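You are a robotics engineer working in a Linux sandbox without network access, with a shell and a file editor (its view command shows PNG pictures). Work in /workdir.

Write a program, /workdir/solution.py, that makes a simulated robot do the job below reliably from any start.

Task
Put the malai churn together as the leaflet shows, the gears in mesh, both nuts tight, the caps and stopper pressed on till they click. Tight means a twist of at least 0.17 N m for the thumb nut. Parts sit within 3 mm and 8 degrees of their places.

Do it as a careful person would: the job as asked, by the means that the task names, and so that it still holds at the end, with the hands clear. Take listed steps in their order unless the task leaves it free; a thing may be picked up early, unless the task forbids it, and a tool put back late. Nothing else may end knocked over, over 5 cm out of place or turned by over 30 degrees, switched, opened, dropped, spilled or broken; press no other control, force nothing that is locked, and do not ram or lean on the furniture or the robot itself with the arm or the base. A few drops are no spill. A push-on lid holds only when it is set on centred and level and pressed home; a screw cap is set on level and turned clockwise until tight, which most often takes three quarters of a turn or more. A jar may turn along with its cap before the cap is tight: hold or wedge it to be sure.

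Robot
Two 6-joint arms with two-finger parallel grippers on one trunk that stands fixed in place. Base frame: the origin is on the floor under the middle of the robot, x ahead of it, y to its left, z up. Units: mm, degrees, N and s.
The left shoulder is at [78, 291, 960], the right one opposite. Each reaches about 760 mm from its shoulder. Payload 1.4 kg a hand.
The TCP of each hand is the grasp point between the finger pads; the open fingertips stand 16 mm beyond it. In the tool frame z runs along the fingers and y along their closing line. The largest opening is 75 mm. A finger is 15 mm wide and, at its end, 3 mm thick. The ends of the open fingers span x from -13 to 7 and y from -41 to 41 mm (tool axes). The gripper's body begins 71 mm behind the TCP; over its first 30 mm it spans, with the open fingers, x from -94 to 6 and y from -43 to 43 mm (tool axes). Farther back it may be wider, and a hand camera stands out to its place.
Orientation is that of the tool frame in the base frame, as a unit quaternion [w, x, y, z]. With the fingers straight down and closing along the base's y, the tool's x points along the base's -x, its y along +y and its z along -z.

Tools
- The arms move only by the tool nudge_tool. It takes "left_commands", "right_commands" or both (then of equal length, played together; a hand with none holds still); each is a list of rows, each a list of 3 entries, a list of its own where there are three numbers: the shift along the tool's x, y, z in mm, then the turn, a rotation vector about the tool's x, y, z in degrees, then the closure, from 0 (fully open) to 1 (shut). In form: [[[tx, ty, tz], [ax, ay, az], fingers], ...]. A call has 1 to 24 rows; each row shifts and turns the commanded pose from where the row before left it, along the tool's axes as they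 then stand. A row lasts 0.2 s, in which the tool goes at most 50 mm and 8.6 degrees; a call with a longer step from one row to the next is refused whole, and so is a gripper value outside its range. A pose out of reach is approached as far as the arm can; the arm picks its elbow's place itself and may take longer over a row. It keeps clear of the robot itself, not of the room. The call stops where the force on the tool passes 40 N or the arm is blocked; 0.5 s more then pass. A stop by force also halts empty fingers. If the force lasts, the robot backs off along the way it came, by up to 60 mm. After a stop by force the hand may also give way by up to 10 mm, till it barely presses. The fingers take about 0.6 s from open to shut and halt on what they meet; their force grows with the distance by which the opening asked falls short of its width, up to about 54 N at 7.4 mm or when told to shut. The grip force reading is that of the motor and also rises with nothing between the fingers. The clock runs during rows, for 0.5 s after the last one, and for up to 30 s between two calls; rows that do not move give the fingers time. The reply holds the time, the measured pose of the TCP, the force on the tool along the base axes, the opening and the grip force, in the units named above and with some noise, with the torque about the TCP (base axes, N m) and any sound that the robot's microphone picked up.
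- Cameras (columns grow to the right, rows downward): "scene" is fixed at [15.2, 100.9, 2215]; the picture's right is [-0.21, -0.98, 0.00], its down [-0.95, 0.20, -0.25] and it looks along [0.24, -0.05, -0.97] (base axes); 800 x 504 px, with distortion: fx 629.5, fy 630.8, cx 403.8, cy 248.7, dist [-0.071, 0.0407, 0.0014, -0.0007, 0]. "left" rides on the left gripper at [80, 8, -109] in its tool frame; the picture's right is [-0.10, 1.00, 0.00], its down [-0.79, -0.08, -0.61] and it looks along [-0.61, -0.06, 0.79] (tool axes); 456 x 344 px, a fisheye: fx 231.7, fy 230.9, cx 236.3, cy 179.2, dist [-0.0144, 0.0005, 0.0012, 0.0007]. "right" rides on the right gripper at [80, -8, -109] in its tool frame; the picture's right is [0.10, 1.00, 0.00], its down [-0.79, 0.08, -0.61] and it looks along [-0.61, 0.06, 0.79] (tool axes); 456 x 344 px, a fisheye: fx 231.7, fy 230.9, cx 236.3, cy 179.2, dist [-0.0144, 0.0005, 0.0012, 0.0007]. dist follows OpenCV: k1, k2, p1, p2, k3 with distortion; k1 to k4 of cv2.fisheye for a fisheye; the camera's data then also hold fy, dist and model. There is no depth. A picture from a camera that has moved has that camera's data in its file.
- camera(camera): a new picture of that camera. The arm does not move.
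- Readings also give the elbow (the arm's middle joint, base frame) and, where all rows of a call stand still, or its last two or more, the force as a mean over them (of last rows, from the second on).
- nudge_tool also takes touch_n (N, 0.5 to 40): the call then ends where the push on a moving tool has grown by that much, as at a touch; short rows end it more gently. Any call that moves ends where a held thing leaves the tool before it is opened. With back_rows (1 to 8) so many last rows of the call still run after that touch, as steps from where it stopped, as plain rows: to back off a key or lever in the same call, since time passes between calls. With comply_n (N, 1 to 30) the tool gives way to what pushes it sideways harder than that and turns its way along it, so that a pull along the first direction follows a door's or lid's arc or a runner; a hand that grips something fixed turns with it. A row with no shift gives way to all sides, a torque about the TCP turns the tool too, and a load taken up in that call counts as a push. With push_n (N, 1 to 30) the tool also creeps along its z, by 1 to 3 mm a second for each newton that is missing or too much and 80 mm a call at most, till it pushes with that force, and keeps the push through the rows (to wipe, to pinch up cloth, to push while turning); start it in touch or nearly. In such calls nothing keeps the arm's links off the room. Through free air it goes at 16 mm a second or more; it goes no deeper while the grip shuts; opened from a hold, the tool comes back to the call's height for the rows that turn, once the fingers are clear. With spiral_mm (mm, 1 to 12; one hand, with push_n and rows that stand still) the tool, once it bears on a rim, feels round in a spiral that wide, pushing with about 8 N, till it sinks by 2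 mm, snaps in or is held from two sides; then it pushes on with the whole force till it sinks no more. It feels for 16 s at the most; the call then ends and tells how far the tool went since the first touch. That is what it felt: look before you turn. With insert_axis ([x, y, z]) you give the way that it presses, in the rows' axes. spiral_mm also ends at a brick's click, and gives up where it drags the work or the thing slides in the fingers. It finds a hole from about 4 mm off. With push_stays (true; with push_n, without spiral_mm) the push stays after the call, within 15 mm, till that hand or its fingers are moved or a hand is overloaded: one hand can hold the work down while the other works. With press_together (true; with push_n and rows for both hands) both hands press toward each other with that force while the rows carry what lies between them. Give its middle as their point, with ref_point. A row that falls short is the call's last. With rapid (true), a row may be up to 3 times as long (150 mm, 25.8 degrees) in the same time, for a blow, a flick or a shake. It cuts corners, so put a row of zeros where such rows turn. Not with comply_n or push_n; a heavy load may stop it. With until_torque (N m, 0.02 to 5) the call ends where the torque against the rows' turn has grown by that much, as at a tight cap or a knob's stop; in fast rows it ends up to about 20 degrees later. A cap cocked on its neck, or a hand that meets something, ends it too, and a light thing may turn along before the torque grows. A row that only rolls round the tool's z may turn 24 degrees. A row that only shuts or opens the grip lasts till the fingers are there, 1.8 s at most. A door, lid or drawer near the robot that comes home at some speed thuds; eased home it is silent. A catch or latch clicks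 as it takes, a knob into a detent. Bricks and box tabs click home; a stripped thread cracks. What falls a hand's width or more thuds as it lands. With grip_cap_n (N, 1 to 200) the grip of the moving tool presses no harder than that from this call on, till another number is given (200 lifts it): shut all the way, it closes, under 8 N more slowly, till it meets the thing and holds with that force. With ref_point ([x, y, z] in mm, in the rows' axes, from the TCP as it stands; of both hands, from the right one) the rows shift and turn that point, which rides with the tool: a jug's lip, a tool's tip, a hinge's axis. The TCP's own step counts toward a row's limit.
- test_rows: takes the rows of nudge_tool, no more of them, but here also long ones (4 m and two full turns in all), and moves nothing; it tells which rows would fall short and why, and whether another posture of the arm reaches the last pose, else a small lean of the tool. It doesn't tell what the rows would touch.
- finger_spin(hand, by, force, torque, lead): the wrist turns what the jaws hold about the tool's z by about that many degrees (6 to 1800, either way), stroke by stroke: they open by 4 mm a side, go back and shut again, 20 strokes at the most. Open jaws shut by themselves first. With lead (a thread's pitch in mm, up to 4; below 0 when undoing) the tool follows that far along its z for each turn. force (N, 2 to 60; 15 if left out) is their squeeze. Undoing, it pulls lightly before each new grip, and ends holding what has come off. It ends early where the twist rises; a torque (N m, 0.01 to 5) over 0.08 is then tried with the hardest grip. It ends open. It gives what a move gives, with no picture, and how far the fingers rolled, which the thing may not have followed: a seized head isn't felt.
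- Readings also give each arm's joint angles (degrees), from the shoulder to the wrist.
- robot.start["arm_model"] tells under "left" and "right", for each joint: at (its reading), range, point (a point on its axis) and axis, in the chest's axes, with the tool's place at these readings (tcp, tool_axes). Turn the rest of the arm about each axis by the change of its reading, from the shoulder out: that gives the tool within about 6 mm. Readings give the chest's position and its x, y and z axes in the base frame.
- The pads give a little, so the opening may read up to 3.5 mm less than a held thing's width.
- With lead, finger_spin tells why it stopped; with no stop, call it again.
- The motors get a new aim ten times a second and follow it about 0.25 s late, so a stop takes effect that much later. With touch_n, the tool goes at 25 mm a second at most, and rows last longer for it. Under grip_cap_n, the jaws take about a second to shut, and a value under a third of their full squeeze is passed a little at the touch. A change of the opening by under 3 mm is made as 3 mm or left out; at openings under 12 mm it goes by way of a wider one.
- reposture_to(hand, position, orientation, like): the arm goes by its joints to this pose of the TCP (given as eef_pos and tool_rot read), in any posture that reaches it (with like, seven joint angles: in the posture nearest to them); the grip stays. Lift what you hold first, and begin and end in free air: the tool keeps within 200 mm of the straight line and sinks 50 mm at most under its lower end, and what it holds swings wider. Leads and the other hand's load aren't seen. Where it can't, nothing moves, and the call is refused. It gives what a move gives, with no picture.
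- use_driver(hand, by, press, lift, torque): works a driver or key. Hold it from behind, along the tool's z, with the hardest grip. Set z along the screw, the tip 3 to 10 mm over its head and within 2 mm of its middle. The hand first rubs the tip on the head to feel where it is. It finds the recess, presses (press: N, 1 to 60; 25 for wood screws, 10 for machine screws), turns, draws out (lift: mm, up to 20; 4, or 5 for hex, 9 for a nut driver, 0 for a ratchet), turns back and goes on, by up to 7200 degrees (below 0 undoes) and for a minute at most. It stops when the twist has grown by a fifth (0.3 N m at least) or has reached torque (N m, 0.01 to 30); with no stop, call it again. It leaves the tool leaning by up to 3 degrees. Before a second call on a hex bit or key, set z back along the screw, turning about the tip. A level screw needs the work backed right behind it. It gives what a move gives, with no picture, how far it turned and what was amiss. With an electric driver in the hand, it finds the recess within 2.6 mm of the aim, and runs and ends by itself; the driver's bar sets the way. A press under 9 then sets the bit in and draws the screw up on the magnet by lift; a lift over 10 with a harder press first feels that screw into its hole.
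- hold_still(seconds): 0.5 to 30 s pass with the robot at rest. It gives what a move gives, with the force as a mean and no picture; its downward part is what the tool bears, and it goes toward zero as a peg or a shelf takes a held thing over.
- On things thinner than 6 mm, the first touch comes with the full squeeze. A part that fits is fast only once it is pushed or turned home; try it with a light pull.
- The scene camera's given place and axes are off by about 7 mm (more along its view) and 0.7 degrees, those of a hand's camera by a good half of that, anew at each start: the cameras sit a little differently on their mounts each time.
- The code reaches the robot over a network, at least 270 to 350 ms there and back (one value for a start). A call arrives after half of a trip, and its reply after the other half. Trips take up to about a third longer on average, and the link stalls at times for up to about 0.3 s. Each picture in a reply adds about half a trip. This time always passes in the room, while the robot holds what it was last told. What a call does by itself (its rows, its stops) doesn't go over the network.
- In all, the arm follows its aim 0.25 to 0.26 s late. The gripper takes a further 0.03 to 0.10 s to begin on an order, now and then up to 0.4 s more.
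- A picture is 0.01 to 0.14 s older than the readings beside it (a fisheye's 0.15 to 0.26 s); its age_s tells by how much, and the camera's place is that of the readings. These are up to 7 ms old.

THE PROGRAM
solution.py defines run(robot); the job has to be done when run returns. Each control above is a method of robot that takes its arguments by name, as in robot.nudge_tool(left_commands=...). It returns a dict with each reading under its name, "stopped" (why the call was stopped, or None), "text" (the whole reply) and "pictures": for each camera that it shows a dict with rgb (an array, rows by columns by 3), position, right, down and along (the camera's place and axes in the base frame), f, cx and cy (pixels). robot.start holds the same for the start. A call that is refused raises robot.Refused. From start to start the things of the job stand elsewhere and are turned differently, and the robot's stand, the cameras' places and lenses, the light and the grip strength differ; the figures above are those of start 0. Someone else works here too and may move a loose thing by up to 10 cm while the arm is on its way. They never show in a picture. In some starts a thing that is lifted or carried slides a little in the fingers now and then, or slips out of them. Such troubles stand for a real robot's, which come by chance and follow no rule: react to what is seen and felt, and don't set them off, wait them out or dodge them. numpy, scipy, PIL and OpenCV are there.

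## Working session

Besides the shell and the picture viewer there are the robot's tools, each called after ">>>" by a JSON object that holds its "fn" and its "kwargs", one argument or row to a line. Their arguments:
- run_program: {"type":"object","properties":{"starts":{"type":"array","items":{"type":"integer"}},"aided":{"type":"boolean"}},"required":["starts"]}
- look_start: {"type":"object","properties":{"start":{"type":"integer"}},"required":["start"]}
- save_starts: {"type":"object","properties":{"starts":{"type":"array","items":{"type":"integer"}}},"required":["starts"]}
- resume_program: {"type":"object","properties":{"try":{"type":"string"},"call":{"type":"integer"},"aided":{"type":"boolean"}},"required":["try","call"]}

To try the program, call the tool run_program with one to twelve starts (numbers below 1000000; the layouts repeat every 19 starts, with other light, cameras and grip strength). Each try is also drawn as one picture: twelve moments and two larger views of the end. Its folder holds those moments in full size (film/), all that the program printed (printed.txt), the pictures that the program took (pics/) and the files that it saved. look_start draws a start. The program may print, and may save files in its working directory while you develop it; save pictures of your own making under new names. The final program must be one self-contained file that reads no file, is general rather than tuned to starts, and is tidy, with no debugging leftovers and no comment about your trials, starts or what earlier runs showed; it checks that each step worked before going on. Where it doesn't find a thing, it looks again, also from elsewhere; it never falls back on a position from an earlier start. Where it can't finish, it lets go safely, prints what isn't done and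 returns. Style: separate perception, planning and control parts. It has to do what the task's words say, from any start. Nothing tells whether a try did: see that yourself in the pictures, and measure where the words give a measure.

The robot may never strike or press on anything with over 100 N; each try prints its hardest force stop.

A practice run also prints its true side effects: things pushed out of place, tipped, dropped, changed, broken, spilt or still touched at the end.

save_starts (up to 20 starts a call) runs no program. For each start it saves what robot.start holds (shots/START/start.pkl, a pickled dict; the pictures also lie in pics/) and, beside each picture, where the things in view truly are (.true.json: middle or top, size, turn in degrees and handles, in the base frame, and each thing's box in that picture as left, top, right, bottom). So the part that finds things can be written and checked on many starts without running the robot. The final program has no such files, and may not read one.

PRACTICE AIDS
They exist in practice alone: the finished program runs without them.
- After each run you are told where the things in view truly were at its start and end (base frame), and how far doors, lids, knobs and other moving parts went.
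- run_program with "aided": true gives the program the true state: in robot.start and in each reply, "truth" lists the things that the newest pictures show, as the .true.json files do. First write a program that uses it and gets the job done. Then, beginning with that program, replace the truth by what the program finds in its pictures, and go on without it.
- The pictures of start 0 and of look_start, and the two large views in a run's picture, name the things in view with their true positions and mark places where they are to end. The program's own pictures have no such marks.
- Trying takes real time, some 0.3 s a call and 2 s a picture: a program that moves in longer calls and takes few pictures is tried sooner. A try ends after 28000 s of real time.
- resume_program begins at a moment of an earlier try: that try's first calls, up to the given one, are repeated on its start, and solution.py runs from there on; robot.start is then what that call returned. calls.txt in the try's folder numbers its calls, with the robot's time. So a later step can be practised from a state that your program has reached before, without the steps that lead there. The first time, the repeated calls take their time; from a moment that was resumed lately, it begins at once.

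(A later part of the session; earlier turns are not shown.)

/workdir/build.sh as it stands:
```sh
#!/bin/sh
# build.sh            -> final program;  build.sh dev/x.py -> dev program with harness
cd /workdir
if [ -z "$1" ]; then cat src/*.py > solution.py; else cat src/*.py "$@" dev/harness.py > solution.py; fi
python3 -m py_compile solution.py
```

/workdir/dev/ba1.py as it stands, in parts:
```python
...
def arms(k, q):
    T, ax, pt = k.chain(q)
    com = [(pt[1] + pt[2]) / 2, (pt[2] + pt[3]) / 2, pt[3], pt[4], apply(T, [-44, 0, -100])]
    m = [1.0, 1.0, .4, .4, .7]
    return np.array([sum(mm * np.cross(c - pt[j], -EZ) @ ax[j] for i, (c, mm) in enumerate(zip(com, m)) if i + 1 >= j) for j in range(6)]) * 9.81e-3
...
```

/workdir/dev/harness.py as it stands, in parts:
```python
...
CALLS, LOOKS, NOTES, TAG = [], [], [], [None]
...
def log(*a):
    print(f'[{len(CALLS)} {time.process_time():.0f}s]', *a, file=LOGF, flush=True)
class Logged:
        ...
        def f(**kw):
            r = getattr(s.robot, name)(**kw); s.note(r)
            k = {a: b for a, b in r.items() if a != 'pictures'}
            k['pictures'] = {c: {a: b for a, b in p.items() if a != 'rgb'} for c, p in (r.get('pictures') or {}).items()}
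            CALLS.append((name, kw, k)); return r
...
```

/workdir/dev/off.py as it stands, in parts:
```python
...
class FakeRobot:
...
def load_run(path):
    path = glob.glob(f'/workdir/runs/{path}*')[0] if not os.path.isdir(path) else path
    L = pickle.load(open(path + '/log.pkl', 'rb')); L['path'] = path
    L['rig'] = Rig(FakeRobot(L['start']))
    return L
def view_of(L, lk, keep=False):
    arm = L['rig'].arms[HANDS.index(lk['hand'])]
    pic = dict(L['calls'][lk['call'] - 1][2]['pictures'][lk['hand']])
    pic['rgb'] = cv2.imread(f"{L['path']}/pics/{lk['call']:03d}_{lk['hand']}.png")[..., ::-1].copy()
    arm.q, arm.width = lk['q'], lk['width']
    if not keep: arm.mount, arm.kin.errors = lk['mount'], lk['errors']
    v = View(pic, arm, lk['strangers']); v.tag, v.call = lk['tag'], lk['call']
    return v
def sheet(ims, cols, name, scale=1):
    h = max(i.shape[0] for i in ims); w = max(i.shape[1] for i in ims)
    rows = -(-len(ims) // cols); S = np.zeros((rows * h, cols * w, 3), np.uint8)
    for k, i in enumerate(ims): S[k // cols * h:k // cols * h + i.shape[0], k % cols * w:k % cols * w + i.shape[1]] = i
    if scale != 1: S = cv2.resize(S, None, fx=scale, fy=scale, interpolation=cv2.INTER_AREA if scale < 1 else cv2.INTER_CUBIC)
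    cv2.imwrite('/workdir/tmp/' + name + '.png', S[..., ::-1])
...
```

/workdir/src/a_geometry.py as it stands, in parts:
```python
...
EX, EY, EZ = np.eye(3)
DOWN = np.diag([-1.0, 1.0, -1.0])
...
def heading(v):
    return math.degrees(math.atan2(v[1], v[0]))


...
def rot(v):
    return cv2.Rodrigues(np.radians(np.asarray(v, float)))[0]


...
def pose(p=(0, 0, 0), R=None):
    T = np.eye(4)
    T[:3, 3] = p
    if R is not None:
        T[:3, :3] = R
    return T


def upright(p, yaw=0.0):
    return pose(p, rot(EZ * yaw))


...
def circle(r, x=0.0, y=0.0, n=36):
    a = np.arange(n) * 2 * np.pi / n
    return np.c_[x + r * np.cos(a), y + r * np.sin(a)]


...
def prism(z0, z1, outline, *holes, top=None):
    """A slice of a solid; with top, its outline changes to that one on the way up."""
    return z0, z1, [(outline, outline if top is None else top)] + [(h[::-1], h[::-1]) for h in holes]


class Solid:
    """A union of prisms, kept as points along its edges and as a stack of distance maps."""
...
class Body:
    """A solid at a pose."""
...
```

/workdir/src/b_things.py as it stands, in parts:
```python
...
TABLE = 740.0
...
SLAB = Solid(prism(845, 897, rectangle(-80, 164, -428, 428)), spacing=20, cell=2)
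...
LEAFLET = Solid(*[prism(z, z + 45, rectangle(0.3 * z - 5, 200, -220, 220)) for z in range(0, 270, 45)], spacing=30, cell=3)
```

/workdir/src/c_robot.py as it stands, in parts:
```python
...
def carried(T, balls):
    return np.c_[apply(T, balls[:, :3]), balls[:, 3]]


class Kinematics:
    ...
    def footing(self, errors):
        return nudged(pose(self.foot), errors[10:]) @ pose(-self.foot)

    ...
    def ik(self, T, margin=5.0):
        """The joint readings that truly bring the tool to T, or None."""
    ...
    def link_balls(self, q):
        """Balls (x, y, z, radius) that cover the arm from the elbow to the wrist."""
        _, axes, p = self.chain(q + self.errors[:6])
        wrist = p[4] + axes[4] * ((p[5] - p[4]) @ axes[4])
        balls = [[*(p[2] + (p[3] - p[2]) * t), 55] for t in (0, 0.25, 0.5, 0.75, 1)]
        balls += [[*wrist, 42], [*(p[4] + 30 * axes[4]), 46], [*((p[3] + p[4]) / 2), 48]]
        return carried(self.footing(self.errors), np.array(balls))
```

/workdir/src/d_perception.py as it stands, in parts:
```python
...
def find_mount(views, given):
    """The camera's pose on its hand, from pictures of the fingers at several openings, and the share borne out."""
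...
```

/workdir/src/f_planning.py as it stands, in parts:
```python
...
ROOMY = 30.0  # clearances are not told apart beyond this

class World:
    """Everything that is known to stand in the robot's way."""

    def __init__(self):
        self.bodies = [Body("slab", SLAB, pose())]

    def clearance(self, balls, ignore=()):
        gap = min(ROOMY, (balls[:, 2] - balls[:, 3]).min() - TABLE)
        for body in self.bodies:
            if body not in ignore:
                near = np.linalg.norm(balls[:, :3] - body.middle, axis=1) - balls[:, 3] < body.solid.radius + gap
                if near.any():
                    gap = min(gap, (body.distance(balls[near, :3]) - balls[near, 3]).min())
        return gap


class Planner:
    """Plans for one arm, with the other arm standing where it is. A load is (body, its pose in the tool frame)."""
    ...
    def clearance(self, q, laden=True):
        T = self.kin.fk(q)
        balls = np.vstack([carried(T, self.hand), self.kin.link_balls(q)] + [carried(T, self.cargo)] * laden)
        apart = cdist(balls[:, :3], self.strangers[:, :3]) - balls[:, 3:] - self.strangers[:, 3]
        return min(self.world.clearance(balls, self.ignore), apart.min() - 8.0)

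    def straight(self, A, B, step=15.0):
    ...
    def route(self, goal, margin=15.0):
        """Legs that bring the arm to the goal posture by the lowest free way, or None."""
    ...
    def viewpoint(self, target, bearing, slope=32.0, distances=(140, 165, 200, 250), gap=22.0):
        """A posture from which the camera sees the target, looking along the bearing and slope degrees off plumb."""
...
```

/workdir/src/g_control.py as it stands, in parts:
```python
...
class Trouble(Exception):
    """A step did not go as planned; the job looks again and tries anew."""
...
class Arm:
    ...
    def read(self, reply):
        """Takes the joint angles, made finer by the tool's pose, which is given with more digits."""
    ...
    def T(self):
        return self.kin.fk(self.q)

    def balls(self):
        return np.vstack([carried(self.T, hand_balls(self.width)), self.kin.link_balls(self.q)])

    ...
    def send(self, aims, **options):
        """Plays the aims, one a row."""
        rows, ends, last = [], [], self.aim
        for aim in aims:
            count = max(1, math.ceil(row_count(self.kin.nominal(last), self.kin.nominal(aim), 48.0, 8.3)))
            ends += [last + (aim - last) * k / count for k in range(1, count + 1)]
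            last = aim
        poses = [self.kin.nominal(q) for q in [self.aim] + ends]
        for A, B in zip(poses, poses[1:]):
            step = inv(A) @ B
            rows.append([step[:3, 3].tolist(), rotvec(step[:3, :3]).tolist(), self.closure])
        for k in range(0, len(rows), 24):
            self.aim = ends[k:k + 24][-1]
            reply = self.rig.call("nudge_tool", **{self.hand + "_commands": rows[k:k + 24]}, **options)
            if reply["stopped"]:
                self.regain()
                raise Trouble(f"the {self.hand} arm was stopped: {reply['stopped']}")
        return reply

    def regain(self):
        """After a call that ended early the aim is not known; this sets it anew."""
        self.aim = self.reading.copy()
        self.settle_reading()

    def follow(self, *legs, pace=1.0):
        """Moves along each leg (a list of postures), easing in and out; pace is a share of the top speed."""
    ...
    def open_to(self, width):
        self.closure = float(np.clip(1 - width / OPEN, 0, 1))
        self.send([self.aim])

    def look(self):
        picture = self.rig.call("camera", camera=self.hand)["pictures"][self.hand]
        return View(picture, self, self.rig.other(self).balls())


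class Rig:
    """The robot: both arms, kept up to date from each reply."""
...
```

View /workdir/tmp/a.png

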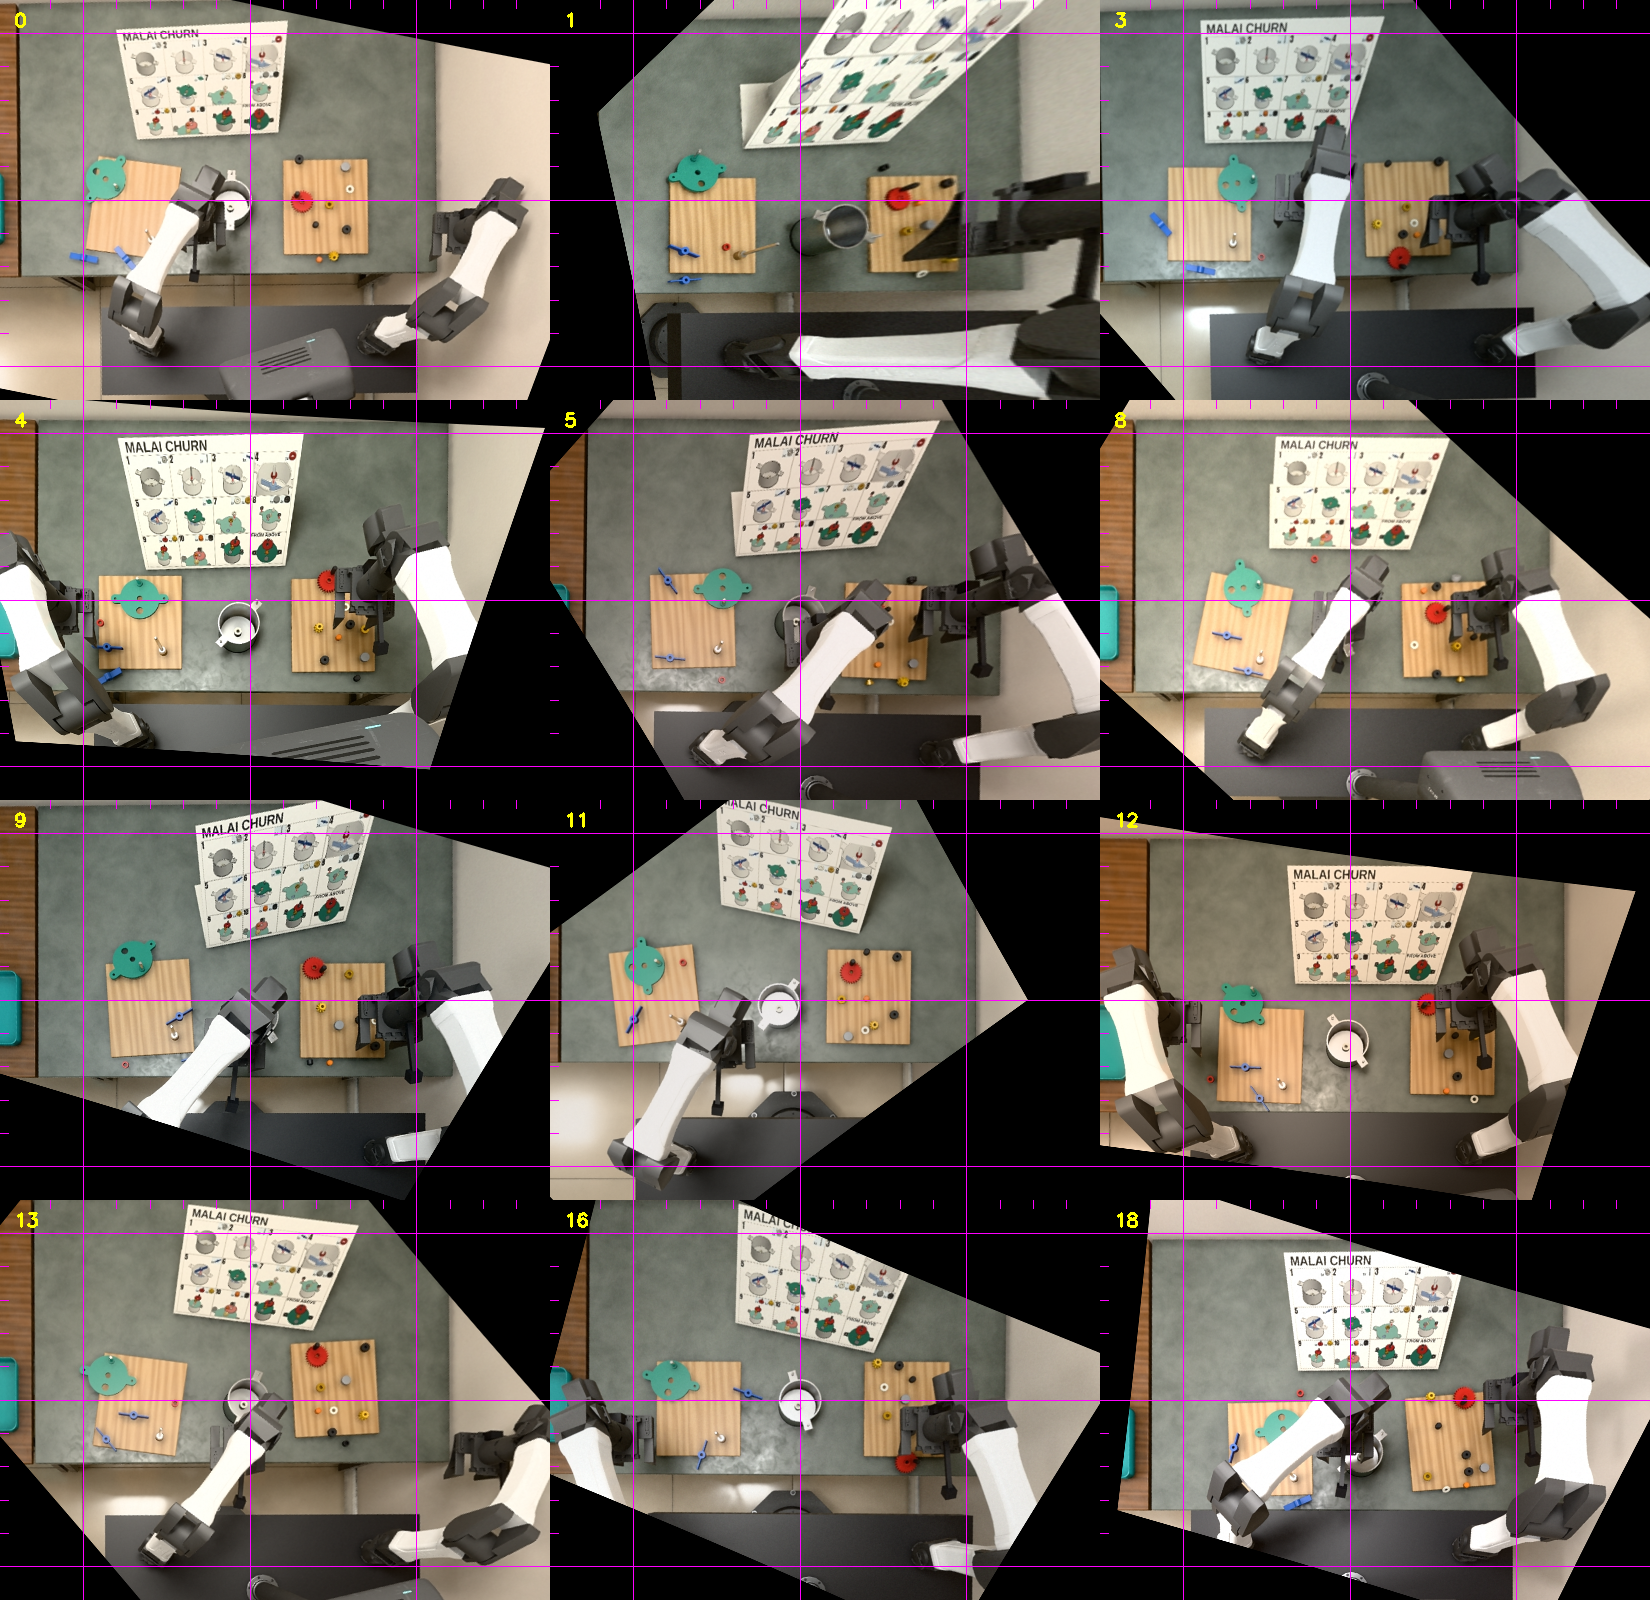

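```bash
cd /workdir && python3 - <<'EOF'
import re
p='src/f_planning.py'; s=open(p).read()
s=s.replace('''        self.bodies = [Body("slab", SLAB, pose())]
''','''        self.bodies = [Body("slab", SLAB, pose())]
        self.wall = -490.0  # till the table's right edge has been seen, the arm keeps within the robot's own width
''')
s=s.replace('''        gap = min(ROOMY, (balls[:, 2] - balls[:, 3]).min() - TABLE)
''','''        gap = min(ROOMY, (balls[:, 2] - balls[:, 3]).min() - TABLE, (balls[:, 1] - balls[:, 3]).min() - self.wall - 10)
''')
s=s.replace('''        balls = np.vstack([carried(T, self.hand), self.kin.link_balls(q)] + [carried(T, self.cargo)] * laden)
        apart = cdist(balls[:, :3], self.strangers[:, :3]) - balls[:, 3:] - self.strangers[:, 3]
        return min(self.world.clearance(balls, self.ignore), apart.min() - 8.0)
''','''        hand = np.vstack([carried(T, self.hand)] + [carried(T, self.cargo)] * laden)
        upper, fore = self.kin.link_balls(q)
        balls = np.vstack([hand, fore])
        return min(self.world.clearance(balls, self.ignore), gap_between(balls, self.strangers) - 8.0,
                   gap_between(hand, upper) + 8.0)
''')
s=s.replace('''class World:''','''def gap_between(a, b):
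    return (cdist(a[:, :3], b[:, :3]) - a[:, 3:] - b[:, 3]).min()


class World:''')
open(p,'w').write(s)
p='src/c_robot.py'; s=open(p).read()
s=s.replace('''        """Balls (x, y, z, radius) that cover the arm from the elbow to the wrist."""''','''        """Balls (x, y, z, radius) that cover the arm from its foot to the elbow, and from there to the wrist."""''')
s=s.replace('''        balls = [[*(p[2] + (p[3] - p[2]) * t), 55] for t in (0, 0.25, 0.5, 0.75, 1)]
        balls += [[*wrist, 42], [*(p[4] + 30 * axes[4]), 46], [*((p[3] + p[4]) / 2), 48]]
        return carried(self.footing(self.errors), np.array(balls))
''','''        upper = [[*p[0], 60]] + [[*(p[1] + (p[2] - p[1]) * t), 55] for t in (0, 0.2, 0.4, 0.6)]
        fore = [[*(p[2] + (p[3] - p[2]) * t), 55] for t in (0, 0.25, 0.5, 0.75, 1)]
        fore += [[*wrist, 42], [*(p[4] + 35 * axes[4]), 48], [*((p[3] + p[4]) / 2), 48]]
        return [carried(self.footing(self.errors), np.array(balls)) for balls in (upper, fore)]
''')
open(p,'w').write(s)
p='src/g_control.py'; s=open(p).read()
s=s.replace("self.kin.link_balls(self.q)])","*self.kin.link_balls(self.q)])")
s=s.replace('''            if reply["stopped"]:
                self.regain()
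                raise Trouble(f"the {self.hand} arm was stopped: {reply['stopped']}")
''','''            if reply["stopped"] or "out of reach" in reply["text"]:
                self.regain()
                raise Trouble(f"the {self.hand} arm fell short: {reply['stopped'] or 'out of reach'}")
''')
open(p,'w').write(s)
EOF
cat > dev/m1.py <<'EOF'


SURVEY = [(300, 310, 965, 0, -8), (370, 330, 960, 40, 5), (300, 320, 965, 90, -5), (400, 300, 960, -25, 15), (330, 170, 965, -20, -6),
          (400, 130, 965, -85, 5), (270, 90, 975, -50, 10), (290, 250, 965, -100, -12)]
PARK = (260, 335, 1000, 10, 0)
def station(arm, x, y, z, yaw, lean):
    s = 1 if arm.hand == 'left' else -1
    return arm.kin.ik(pose([x, s * y, z], rot(EZ * s * yaw) @ rot(-EY * lean) @ DOWN))
def run(robot):
    rig = Rig(robot); world = World()
    for arm in rig.arms: arm.follow([station(arm, *PARK)])
    for arm in rig.arms:
        TAG[0] = 'mount'; vs = []
        arm.follow([station(arm, 330, 300, 960, 0, 10)])
        for w in (20, 48, 75): arm.open_to(w); vs.append(arm.look())
        arm.mount, sc = find_mount(vs, arm.mount); log('mount', sc)
        TAG[0] = 'survey'
        for st in SURVEY:
            q = station(arm, *st)
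            if q is None: log('no', st); continue
            arm.follow([q]); arm.look(); log(st, arm.q - q, Planner(world, arm).clearance(q))
        arm.follow([station(arm, *PARK)])
    tr = [t for t in robot.start['truth'] if 'board' not in t['name'] and 'leaf' not in t['name']]
    for t in tr:
        world.bodies.append(Body(t['name'], Solid(prism(0, t['foot_top_z'][1] - 740, circle(max(t['size'][:2]) / 2 if 'pot' not in t['name'] else 70)), spacing=10, cell=1), pose(t['centre'][:2] + [740])))
    pot = [t for t in tr if 'pot' in t['name']][0]
    world.wall = pot['centre'][1] - 605
    world.bodies.append(Body('leaf', LEAFLET, upright([pot['centre'][0] + 170, pot['centre'][1], 740], 0)))
    for arm in rig.arms:
        s = 1 if arm.hand == 'left' else -1
        mine = [t for t in tr if s * (t['centre'][1] - pot['centre'][1]) >= 0]
        for db in (-65, 0, 65):
            todo = list(mine)
            while todo:
                t = min(todo, key=lambda t: np.linalg.norm(np.array(t['centre']) - arm.T[:3, 3])); todo.remove(t)
                c = np.array(t['centre']); pl = Planner(world, arm); big = max(t['size']) > 100
                q = pl.viewpoint(c, heading(c - arm.kin.foot) + db, gap=27, **(dict(distances=(190, 230, 270)) if big else {}))
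                legs = q is not None and pl.route(q, 25)
                if not legs: log('cannot', t['name'], db, q is None); continue
                TAG[0] = (t['name'], tr.index(t)); arm.follow(*legs); arm.look(); log(t['name'], arm.q - q)
        arm.follow(*Planner(world, arm).route(station(arm, *PARK), 25))
EOF
./build.sh dev/m1.py && python3 - <<'EOF'
exec(open('/workdir/dev/off.py').read())
exec(open('/workdir/dev/m1.py').read())
st = pickle.load(open('/workdir/shots/0/start.pkl','rb'))
rig = Rig(FakeRobot(st)); w=World()
a=rig.arms[1]; pl=Planner(w,a); pl.strangers=np.array([[0,2000,0,1.]])
for s in SURVEY+[PARK]:
    q=station(a,*s); print(s,q, None if q is None else pl.clearance(q))
EOF
```

```text
(300, 310, 965, 0, -8) [-1.85 10.81 98.74 78.93 90.29 -1.82] 30.0
(370, 330, 960, 40, 5) [-8.27 13.57 93.85 68.68 92.77 31.63] 30.0
(300, 320, 965, 90, -5) [-17.82  -2.82 112.35  72.5   85.54  72.13] 30.0
(400, 300, 960, -25, 15) [ -0.04  11.71  95.98  58.98  83.7  -24.28] 30.0
(330, 170, 965, -20, -6) [24.51 21.93 83.61 80.73 89.12  4.44] 30.0
(400, 130, 965, -85, 5) [ 29.91  27.69  73.15  76.42  85.4  -54.96] 30.0
(270, 90, 975, -50, 10) [44.72  6.17 98.58 65.38 88.39 -5.08] 30.0
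(290, 250, 965, -100, -12) [ 29.89  -2.36 113.77  73.15 100.8  -69.74] 30.0
(260, 335, 1000, 10, 0) [ -9.77  -4.49 104.94  80.08  90.17   0.23] 30.0
```

```bash
cd /workdir && python3 - <<'EOF'
p='dev/m1.py'; s=open(p).read()
s=s.replace("    world.bodies.append(Body('leaf', LEAFLET, upright([pot['centre'][0] + 170, pot['centre'][1], 740], 0)))","    for dy in (-100, 100): world.bodies.append(Body('leaf', LEAFLET, upright([pot['centre'][0] + 180, pot['centre'][1] + dy, 740], 0)))")
open(p,'w').write(s)
EOF
./build.sh dev/m1.py
```

```text
(no output)
```

>>> {"fn": "run_program", "kwargs": {
  "starts": [0,1,3,4],
  "aided": true
}}

```text
start 0: the program ran to its end; ended at 270 s after 141 calls; force stops 0; side effects: none; picture: runs/012_start0/film.png
truly, at the start (base frame, mm): churn pot middle [466.0, 73.0, 792.0], turned 178.0 degrees; churn spindle middle [370.0, 305.0, 810.0], turned -98.0 degrees; churn paddle middle [317.0, 383.0, 751.0], turned -140.0 degrees; churn paddle middle [323.0, 510.0, 751.0], turned -102.0 degrees; paddle spacer middle [464.0, 241.0, 754.0], turned 150.0 degrees; churn lid middle [554.0, 442.0, 769.0], turned 140.0 degrees; brass bush middle [470.0, -218.0, 757.0], turned -141.0 degrees; small gear middle [319.0, -231.0, 755.0], turned 2.0 degrees; thrust ring middle [517.0, -281.0, 752.0], turned -73.0 degrees; crank gear middle [481.0, -139.0, 771.0], turned -35.0 degrees; axle cap middle [412.0, -178.0, 757.0], turned 89.0 degrees; spindle cap middle [311.0, -189.0, 747.0], turned 47.0 degrees; filler stopper middle [580.0, -266.0, 758.0], turned -159.0 degrees; thumb nut middle [396.0, -268.0, 757.0], turned -164.0 degrees; thumb nut middle [604.0, -131.0, 757.0], turned -16.0 degrees; paddle board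 middle [470.0, 361.0, 754.0], turned -98.0 degrees
truly, at the end (base frame, mm): churn pot middle [466.0, 73.0, 792.0], turned 178.0 degrees; churn spindle middle [370.0, 305.0, 810.0], turned -98.0 degrees; churn paddle middle [317.0, 383.0, 751.0], turned -140.0 degrees; churn paddle middle [323.0, 510.0, 751.0], turned -102.0 degrees; paddle spacer middle [464.0, 241.0, 754.0], turned 150.0 degrees; churn lid middle [554.0, 442.0, 769.0], turned 140.0 degrees; brass bush middle [470.0, -218.0, 757.0], turned -141.0 degrees; small gear middle [319.0, -231.0, 755.0], turned 2.0 degrees; thrust ring middle [517.0, -281.0, 752.0], turned -73.0 degrees; crank gear middle [539.0, -177.0, 771.0], turned -41.0 degrees; axle cap middle [412.0, -178.0, 757.0], turned 89.0 degrees; spindle cap middle [311.0, -189.0, 747.0], turned 47.0 degrees; filler stopper middle [580.0, -266.0, 758.0], turned -159.0 degrees; thumb nut middle [396.0, -268.0, 757.0], turned -164.0 degrees; thumb nut middle [604.0, -131.0, 757.0], turned -16.0 degrees; paddle board middle [470.0, 361.0, 754.0], turned -98.0 degrees

start 1: the program ran to its end; ended at 282 s after 139 calls; force stops 0; side effects: none; picture: runs/012_start1/film.png
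truly, at the start (base frame, mm): churn pot middle [385.0, -15.0, 792.0], turned -114.0 degrees; churn spindle middle [328.0, 205.0, 810.0], turned -91.0 degrees; churn paddle middle [342.0, 365.0, 759.0], turned 68.0 degrees; churn paddle middle [259.0, 358.0, 749.0], turned 94.0 degrees; paddle spacer middle [354.0, 239.0, 754.0], turned 47.0 degrees; churn lid middle [574.0, 319.0, 767.0], turned -79.0 degrees; brass bush middle [392.0, -272.0, 757.0], turned -78.0 degrees; small gear middle [314.0, -392.0, 759.0], turned 93.0 degrees; thrust ring middle [271.0, -330.0, 748.0], turned -165.0 degrees; crank gear middle [487.0, -255.0, 771.0], turned -90.0 degrees; axle cap middle [582.0, -225.0, 747.0], turned 60.0 degrees; spindle cap middle [474.0, -311.0, 757.0], turned 70.0 degrees; filler stopper middle [409.0, -332.0, 758.0], turned -175.0 degrees; thumb nut middle [528.0, -388.0, 757.0], turned 57.0 degrees; thumb nut middle [329.0, -334.0, 757.0], turned 76.0 degrees; gear board middle [417.0, -310.0, 745.0], turned -90.0 degrees
truly, at the end (base frame, mm): churn pot middle [385.0, -15.0, 792.0], turned -114.0 degrees; churn spindle middle [328.0, 205.0, 810.0], turned -91.0 degrees; churn paddle middle [342.0, 365.0, 759.0], turned 68.0 degrees; churn paddle middle [259.0, 358.0, 749.0], turned 94.0 degrees; paddle spacer middle [354.0, 239.0, 754.0], turned 47.0 degrees; churn lid middle [574.0, 319.0, 767.0], turned -79.0 degrees; brass bush middle [392.0, -272.0, 757.0], turned -78.0 degrees; small gear middle [314.0, -392.0, 759.0], turned 93.0 degrees; thrust ring middle [271.0, -330.0, 748.0], turned -165.0 degrees; crank gear middle [487.0, -255.0, 771.0], turned -90.0 degrees; axle cap middle [582.0, -225.0, 747.0], turned 60.0 degrees; spindle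 cap middle [474.0, -311.0, 757.0], turned 70.0 degrees; filler stopper middle [409.0, -332.0, 758.0], turned -175.0 degrees; thumb nut middle [528.0, -388.0, 757.0], turned 57.0 degrees; thumb nut middle [329.0, -334.0, 757.0], turned 76.0 degrees; gear board middle [417.0, -310.0, 745.0], turned -90.0 degrees

start 3: the program ran to its end; ended at 268 s after 137 calls; force stops 0; side effects: none; picture: runs/012_start3/film.png
truly, at the start (base frame, mm): churn pot middle [486.0, 119.0, 792.0], turned -28.0 degrees; churn spindle middle [373.0, 361.0, 810.0], turned -92.0 degrees; churn paddle middle [300.0, 459.0, 751.0], turned 80.0 degrees; churn paddle middle [438.0, 575.0, 751.0], turned -141.0 degrees; paddle spacer middle [334.0, 276.0, 744.0], turned 168.0 degrees; churn lid middle [553.0, 343.0, 769.0], turned -171.0 degrees; brass bush middle [469.0, -152.0, 757.0], turned -10.0 degrees; small gear middle [421.0, -65.0, 759.0], turned 61.0 degrees; thrust ring middle [423.0, -177.0, 752.0], turned 72.0 degrees; crank gear middle [317.0, -130.0, 769.0], turned 94.0 degrees; axle cap middle [600.0, -102.0, 757.0], turned -104.0 degrees; spindle cap middle [387.0, -182.0, 757.0], turned 5.0 degrees; filler stopper middle [391.0, -241.0, 758.0], turned 150.0 degrees; thumb nut middle [389.0, -140.0, 757.0], turned -27.0 degrees; thumb nut middle [601.0, -250.0, 757.0], turned -41.0 degrees; gear board middle [467.0, -160.0, 745.0], turned -90.0 degrees
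truly, at the end (base frame, mm): churn pot middle [486.0, 119.0, 792.0], turned -28.0 degrees; churn spindle middle [373.0, 361.0, 810.0], turned -92.0 degrees; churn paddle middle [300.0, 459.0, 751.0], turned 80.0 degrees; churn paddle middle [438.0, 575.0, 751.0], turned -141.0 degrees; paddle spacer middle [334.0, 276.0, 744.0], turned 168.0 degrees; churn lid middle [553.0, 343.0, 769.0], turned -171.0 degrees; brass bush middle [469.0, -152.0, 757.0], turned -10.0 degrees; small gear middle [421.0, -65.0, 759.0], turned 61.0 degrees; thrust ring middle [423.0, -177.0, 752.0], turned 72.0 degrees; crank gear middle [317.0, -130.0, 769.0], turned 94.0 degrees; axle cap middle [600.0, -102.0, 757.0], turned -104.0 degrees; spindle cap middle [387.0, -182.0, 757.0], turned 5.0 degrees; filler stopper middle [485.0, -246.0, 758.0], turned 145.0 degrees; thumb nut middle [389.0, -140.0, 757.0], turned -27.0 degrees; thumb nut middle [601.0, -250.0, 757.0], turned -41.0 degrees; paddle board middle [465.0, 429.0, 754.0], turned -92.0 degrees

start 4: the program ran to its end; ended at 274 s after 142 calls; force stops 0; side effects: none; picture: runs/012_start4/film.png
truly, at the start (base frame, mm): churn pot middle [396.0, 43.0, 792.0], turned -43.0 degrees; churn spindle middle [337.0, 266.0, 810.0], turned -90.0 degrees; churn paddle middle [262.0, 431.0, 751.0], turned 116.0 degrees; churn paddle middle [347.0, 431.0, 759.0], turned 88.0 degrees; paddle spacer middle [422.0, 455.0, 754.0], turned 98.0 degrees; churn lid middle [494.0, 337.0, 769.0], turned -90.0 degrees; brass bush middle [405.0, -334.0, 757.0], turned 164.0 degrees; small gear middle [410.0, -198.0, 759.0], turned 94.0 degrees; thrust ring middle [474.0, -279.0, 752.0], turned 29.0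 degrees; crank gear middle [549.0, -227.0, 771.0], turned -113.0 degrees; axle cap middle [263.0, -317.0, 747.0], turned -82.0 degrees; spindle cap middle [382.0, -257.0, 757.0], turned -89.0 degrees; filler stopper middle [322.0, -334.0, 758.0], turned -152.0 degrees; thumb nut middle [313.0, -215.0, 757.0], turned 119.0 degrees; thumb nut middle [419.0, -291.0, 757.0], turned -160.0 degrees; gear board middle [422.0, -244.0, 745.0], turned -89.0 degrees
truly, at the end (base frame, mm): churn pot middle [396.0, 43.0, 792.0], turned -43.0 degrees; churn spindle middle [337.0, 266.0, 810.0], turned -90.0 degrees; churn paddle middle [262.0, 431.0, 751.0], turned 116.0 degrees; churn paddle middle [347.0, 431.0, 759.0], turned 88.0 degrees; paddle spacer middle [422.0, 455.0, 754.0], turned 98.0 degrees; churn lid middle [494.0, 337.0, 769.0], turned -90.0 degrees; brass bush middle [405.0, -334.0, 757.0], turned 164.0 degrees; small gear middle [410.0, -198.0, 759.0], turned 94.0 degrees; thrust ring middle [474.0, -279.0, 752.0], turned 29.0 degrees; crank gear middle [549.0, -227.0, 771.0], turned -113.0 degrees; axle cap middle [263.0, -317.0, 747.0], turned -82.0 degrees; spindle cap middle [382.0, -257.0, 757.0], turned -89.0 degrees; filler stopper middle [322.0, -334.0, 758.0], turned -152.0 degrees; thumb nut middle [313.0, -215.0, 757.0], turned 119.0 degrees; thumb nut middle [419.0, -291.0, 757.0], turned -160.0 degrees; paddle board middle [426.0, 337.0, 754.0], turned -90.0 degrees
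```

```bash
cd /workdir && grep -h -E "cannot|mount|Trace" runs/012*/log.txt; du -sh runs/012_start0; python3 - <<'EOF'
exec(open('/workdir/dev/off.py').read())
L=load_run('012_start0')
vs=[view_of(L,lk) for lk in L['looks'] if lk['tag']=='survey']
sheet([v.rgb*np.where(v.valid>0,1,.4)[...,None] for v in vs],4,'a',0.85)
EOF
```

```text
[9 0s] mount 0.9248654805930691
[33 1s] mount 0.9290935199178483
[97 2s] cannot thumb nut -65 True
[104 2s] cannot churn pot -65 True
[124 3s] cannot churn pot 65 True
[134 3s] cannot thumb nut 65 True
[9 0s] mount 0.9133888062276239
[33 1s] mount 0.8816701136393775
[71 2s] cannot churn paddle 0 True
[73 2s] cannot churn lid 65 True
[101 3s] cannot axle cap -65 True
[107 3s] cannot axle cap 0 True
[119 4s] cannot thrust ring 0 True
[130 4s] cannot axle cap 65 True
[9 0s] mount 0.8996144976052605
[33 1s] mount 0.8881629026671771
[95 2s] cannot axle cap -65 True
[95 2s] cannot thumb nut -65 True
[103 2s] cannot churn pot -65 True
[105 2s] cannot churn pot 0 True
[109 3s] cannot axle cap 0 True
[121 3s] cannot axle cap 65 True
[136 3s] cannot churn pot 65 True
[9 0s] mount 0.9309816578026522
[33 1s] mount 0.9023048678319073
[73 2s] cannot churn paddle 0 True
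[94 2s] cannot crank gear -65 True
[123 3s] cannot axle cap 0 True
[127 3s] cannot crank gear 65 True
22M	runs/012_start0[ WARN:0@0.232] global loadsave.cpp:275 findDecoder imread_('/workdir/runs/012_start0/pics/015_left.png'): can't open/read file: check file path/integrity
Traceback (most recent call last):
  File "<stdin>", line 3, in <module>
  File "<string>", line 15, in view_of
TypeError: 'NoneType' object is not subscriptable
```

View /workdir/tmp/a.png

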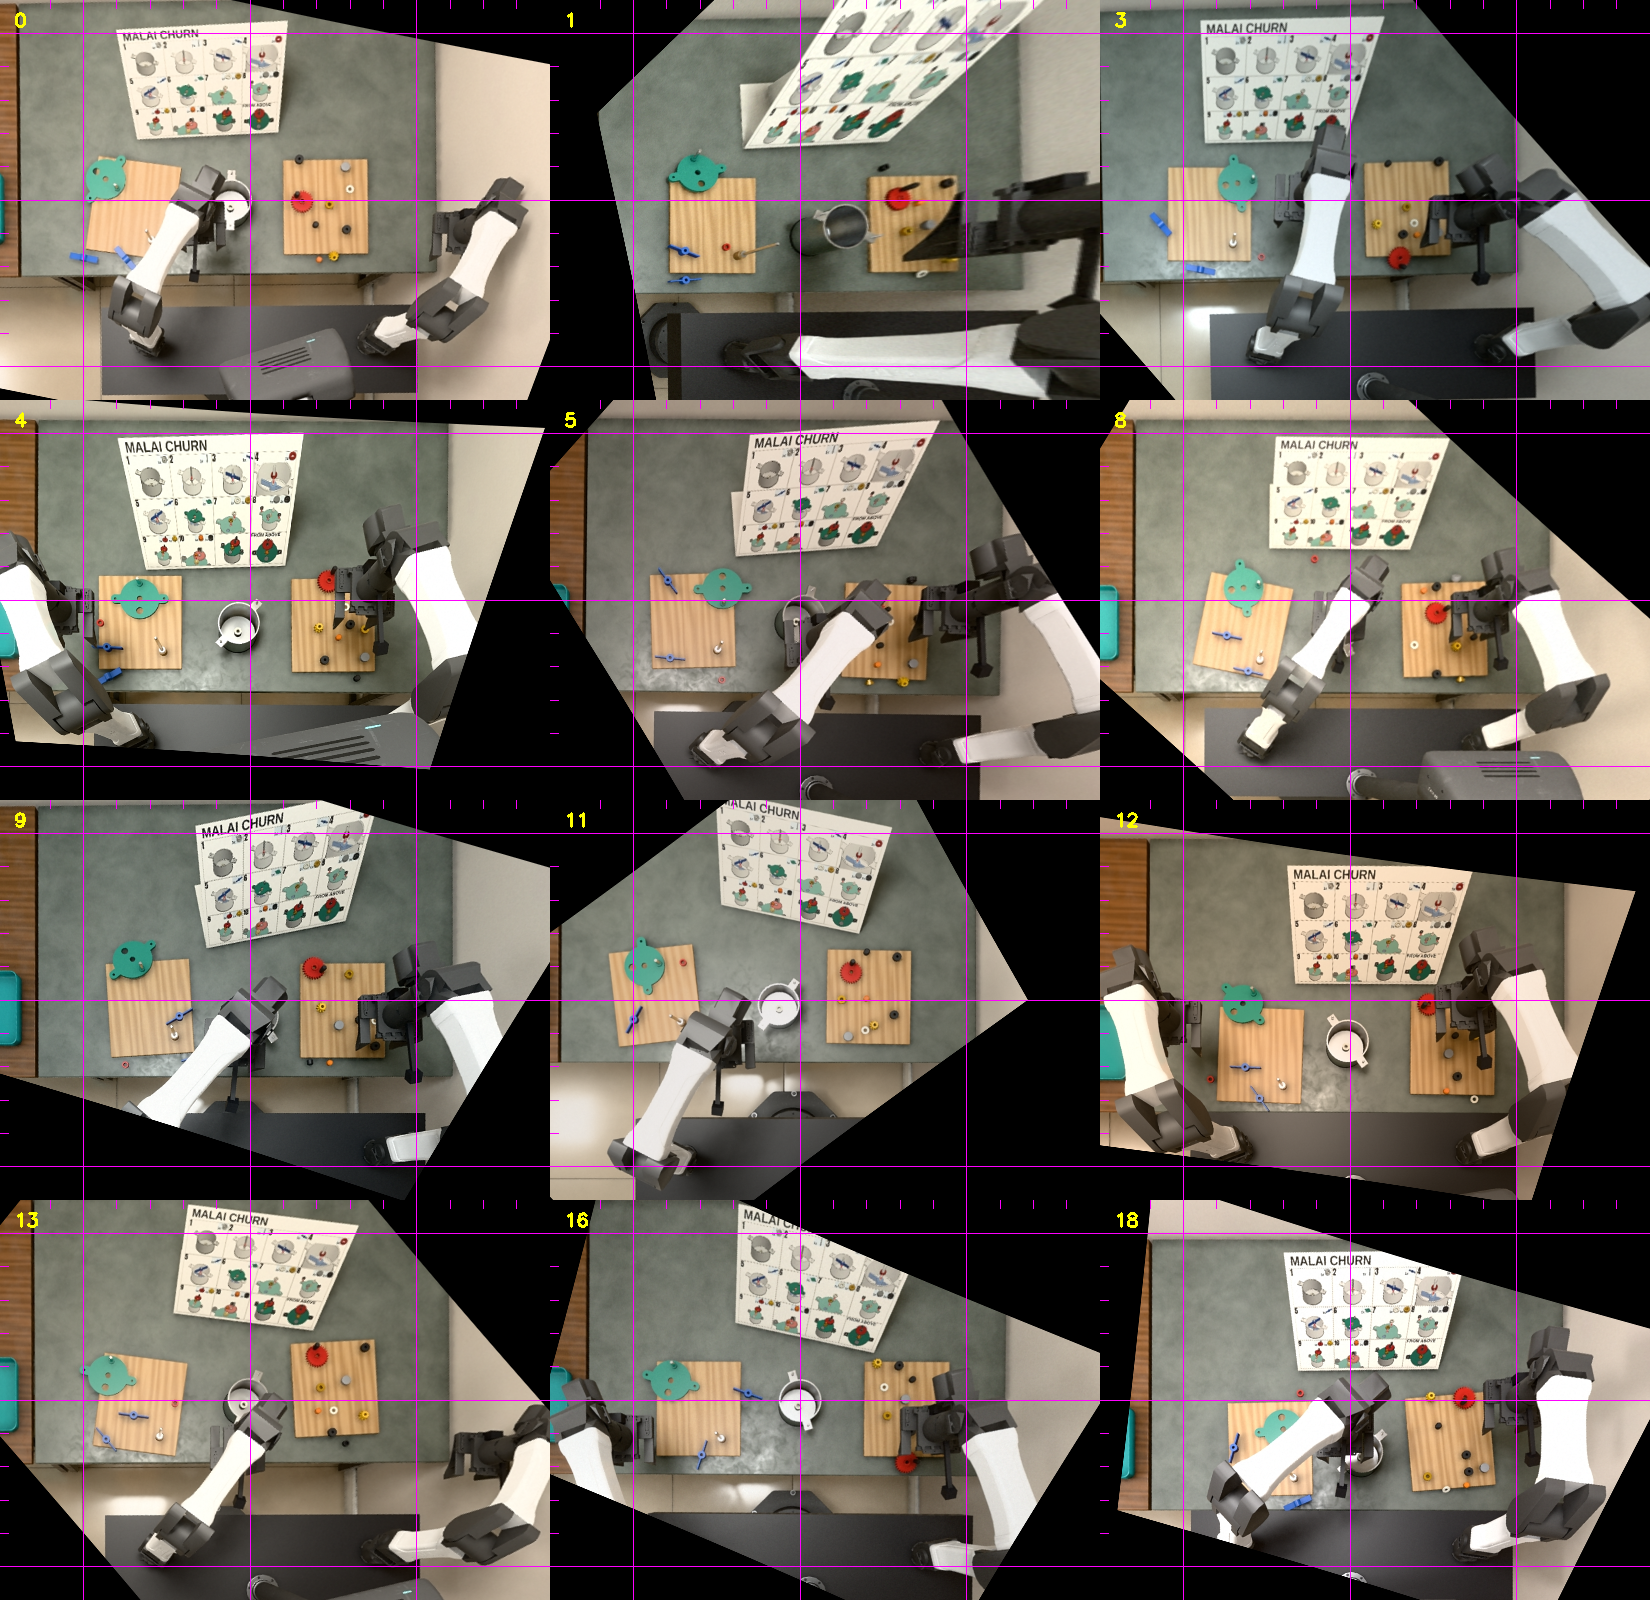

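```bash
cd /workdir && ls runs/012_start0/pics | tr '\n' ' '; ls runs/012_start0; du -sh runs/012_start0/*
```

```text
000_left.json 000_left.png 000_right.json 000_right.png 000_scene.json 000_scene.png 006_left.json 006_left.png 009_left.json 009_left.png 011_left.json 011_left.png 013_left.json 013_left.png 016_left.json 016_left.png 019_left.json 019_left.png 022_left.json 022_left.png 024_left.json 024_left.png 027_left.json 027_left.png 029_left.json 029_left.png 032_left.json 032_left.png 037_right.json 037_right.png 040_right.json 040_right.png 042_right.json 042_right.png 044_right.json 044_right.png 047_right.json 047_right.png 050_right.json 050_right.png 053_right.json 053_right.png 055_right.json 055_right.png 058_right.json 058_right.png 060_right.json 060_right.png 063_right.json 063_right.png 067_left.json 067_left.png 070_left.json 070_left.png 072_left.json 072_left.png 075_left.json 075_left.png 077_left.json 077_left.png 080_left.json 080_left.png 082_left.json 082_left.png 085_left.json 085_left.png 087_left.json 087_left.png 090_left.json 090_left.png 092_left.json 092_left.png 094_left.json 094_left.png 097_left.json 097_left.png 099_left.json 099_left.png 102_left.json 102_left.png 104_left.json 104_left.png 107_left.json 107_left.png 110_left.json 110_left.png 113_right.json 113_right.png 116_right.json 116_right.png 118_right.json 118_right.png 120_right.json 120_right.png 123_right.json 123_right.png 125_right.json 125_right.png 127_right.json 127_right.png 131_right.json 131_right.png 133_right.json 133_right.png 136_right.json 136_right.png 138_right.json 138_right.png 140_right.json 140_right.png 142_right.json 142_right.png 145_right.json 145_right.png 147_right.json 147_right.png 149_right.json 149_right.png 151_right.json 151_right.png 154_right.json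 154_right.png 156_right.json 156_right.png 158_right.json 158_right.png 160_right.json 160_right.png 163_right.json 163_right.png 165_right.json 165_right.png 167_right.json 167_right.png 169_right.json 169_right.png 172_right.json 172_right.png calls.txt
film
film.png
log.pkl
log.txt
pics
printed.txt
solution.py
4.0K	runs/012_start0/calls.txt
3.2M	runs/012_start0/film
1.5M	runs/012_start0/film.png
1.2M	runs/012_start0/log.pkl
4.0K	runs/012_start0/log.txt
17M	runs/012_start0/pics
0	runs/012_start0/printed.txt
48K	runs/012_start0/solution.py
```

```bash
cd /workdir && sed -n 12,18p runs/012_start0/calls.txt; tail -2 runs/012_start0/calls.txt; python3 - <<'EOF'
p='dev/off.py'; s=open(p).read()
s=s.replace("""cv2.imread(f"{L['path']}/pics/{lk['call']:03d}_{lk['hand']}.png")""","cv2.imread(lk['file'])")
s=s.replace("    L['rig'] =","    files = sorted((f for f in glob.glob(path + '/pics/*.png') if not f.split('/')[-1].startswith('000')), key=lambda f: int(f.split('/')[-1].split('_')[0]))\n    for lk, f in zip(L['looks'][::-1], files[::-1]): lk['file'] = f; assert lk['hand'] in f\n    L['rig'] =")
open(p,'w').write(s)
exec(open('/workdir/dev/off.py').read())
L=load_run('012_start0'); print(len(L['calls']), len(L['looks']))
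vs=[view_of(L,lk) for lk in L['looks'] if lk['tag']=='survey']
sheet([v.rgb*np.where(v.valid>0,1,.4)[...,None] for v in vs],4,'a',0.8)
EOF
```

```text
12 19.2 s nudge_tool
13 19.6 s camera
14 23.2 s nudge_tool
15 23.5 s camera
16 28.9 s nudge_tool
17 29.2 s camera
18 32.1 s nudge_tool
140 265.1 s camera
141 270.0 s nudge_tool
141 66
```

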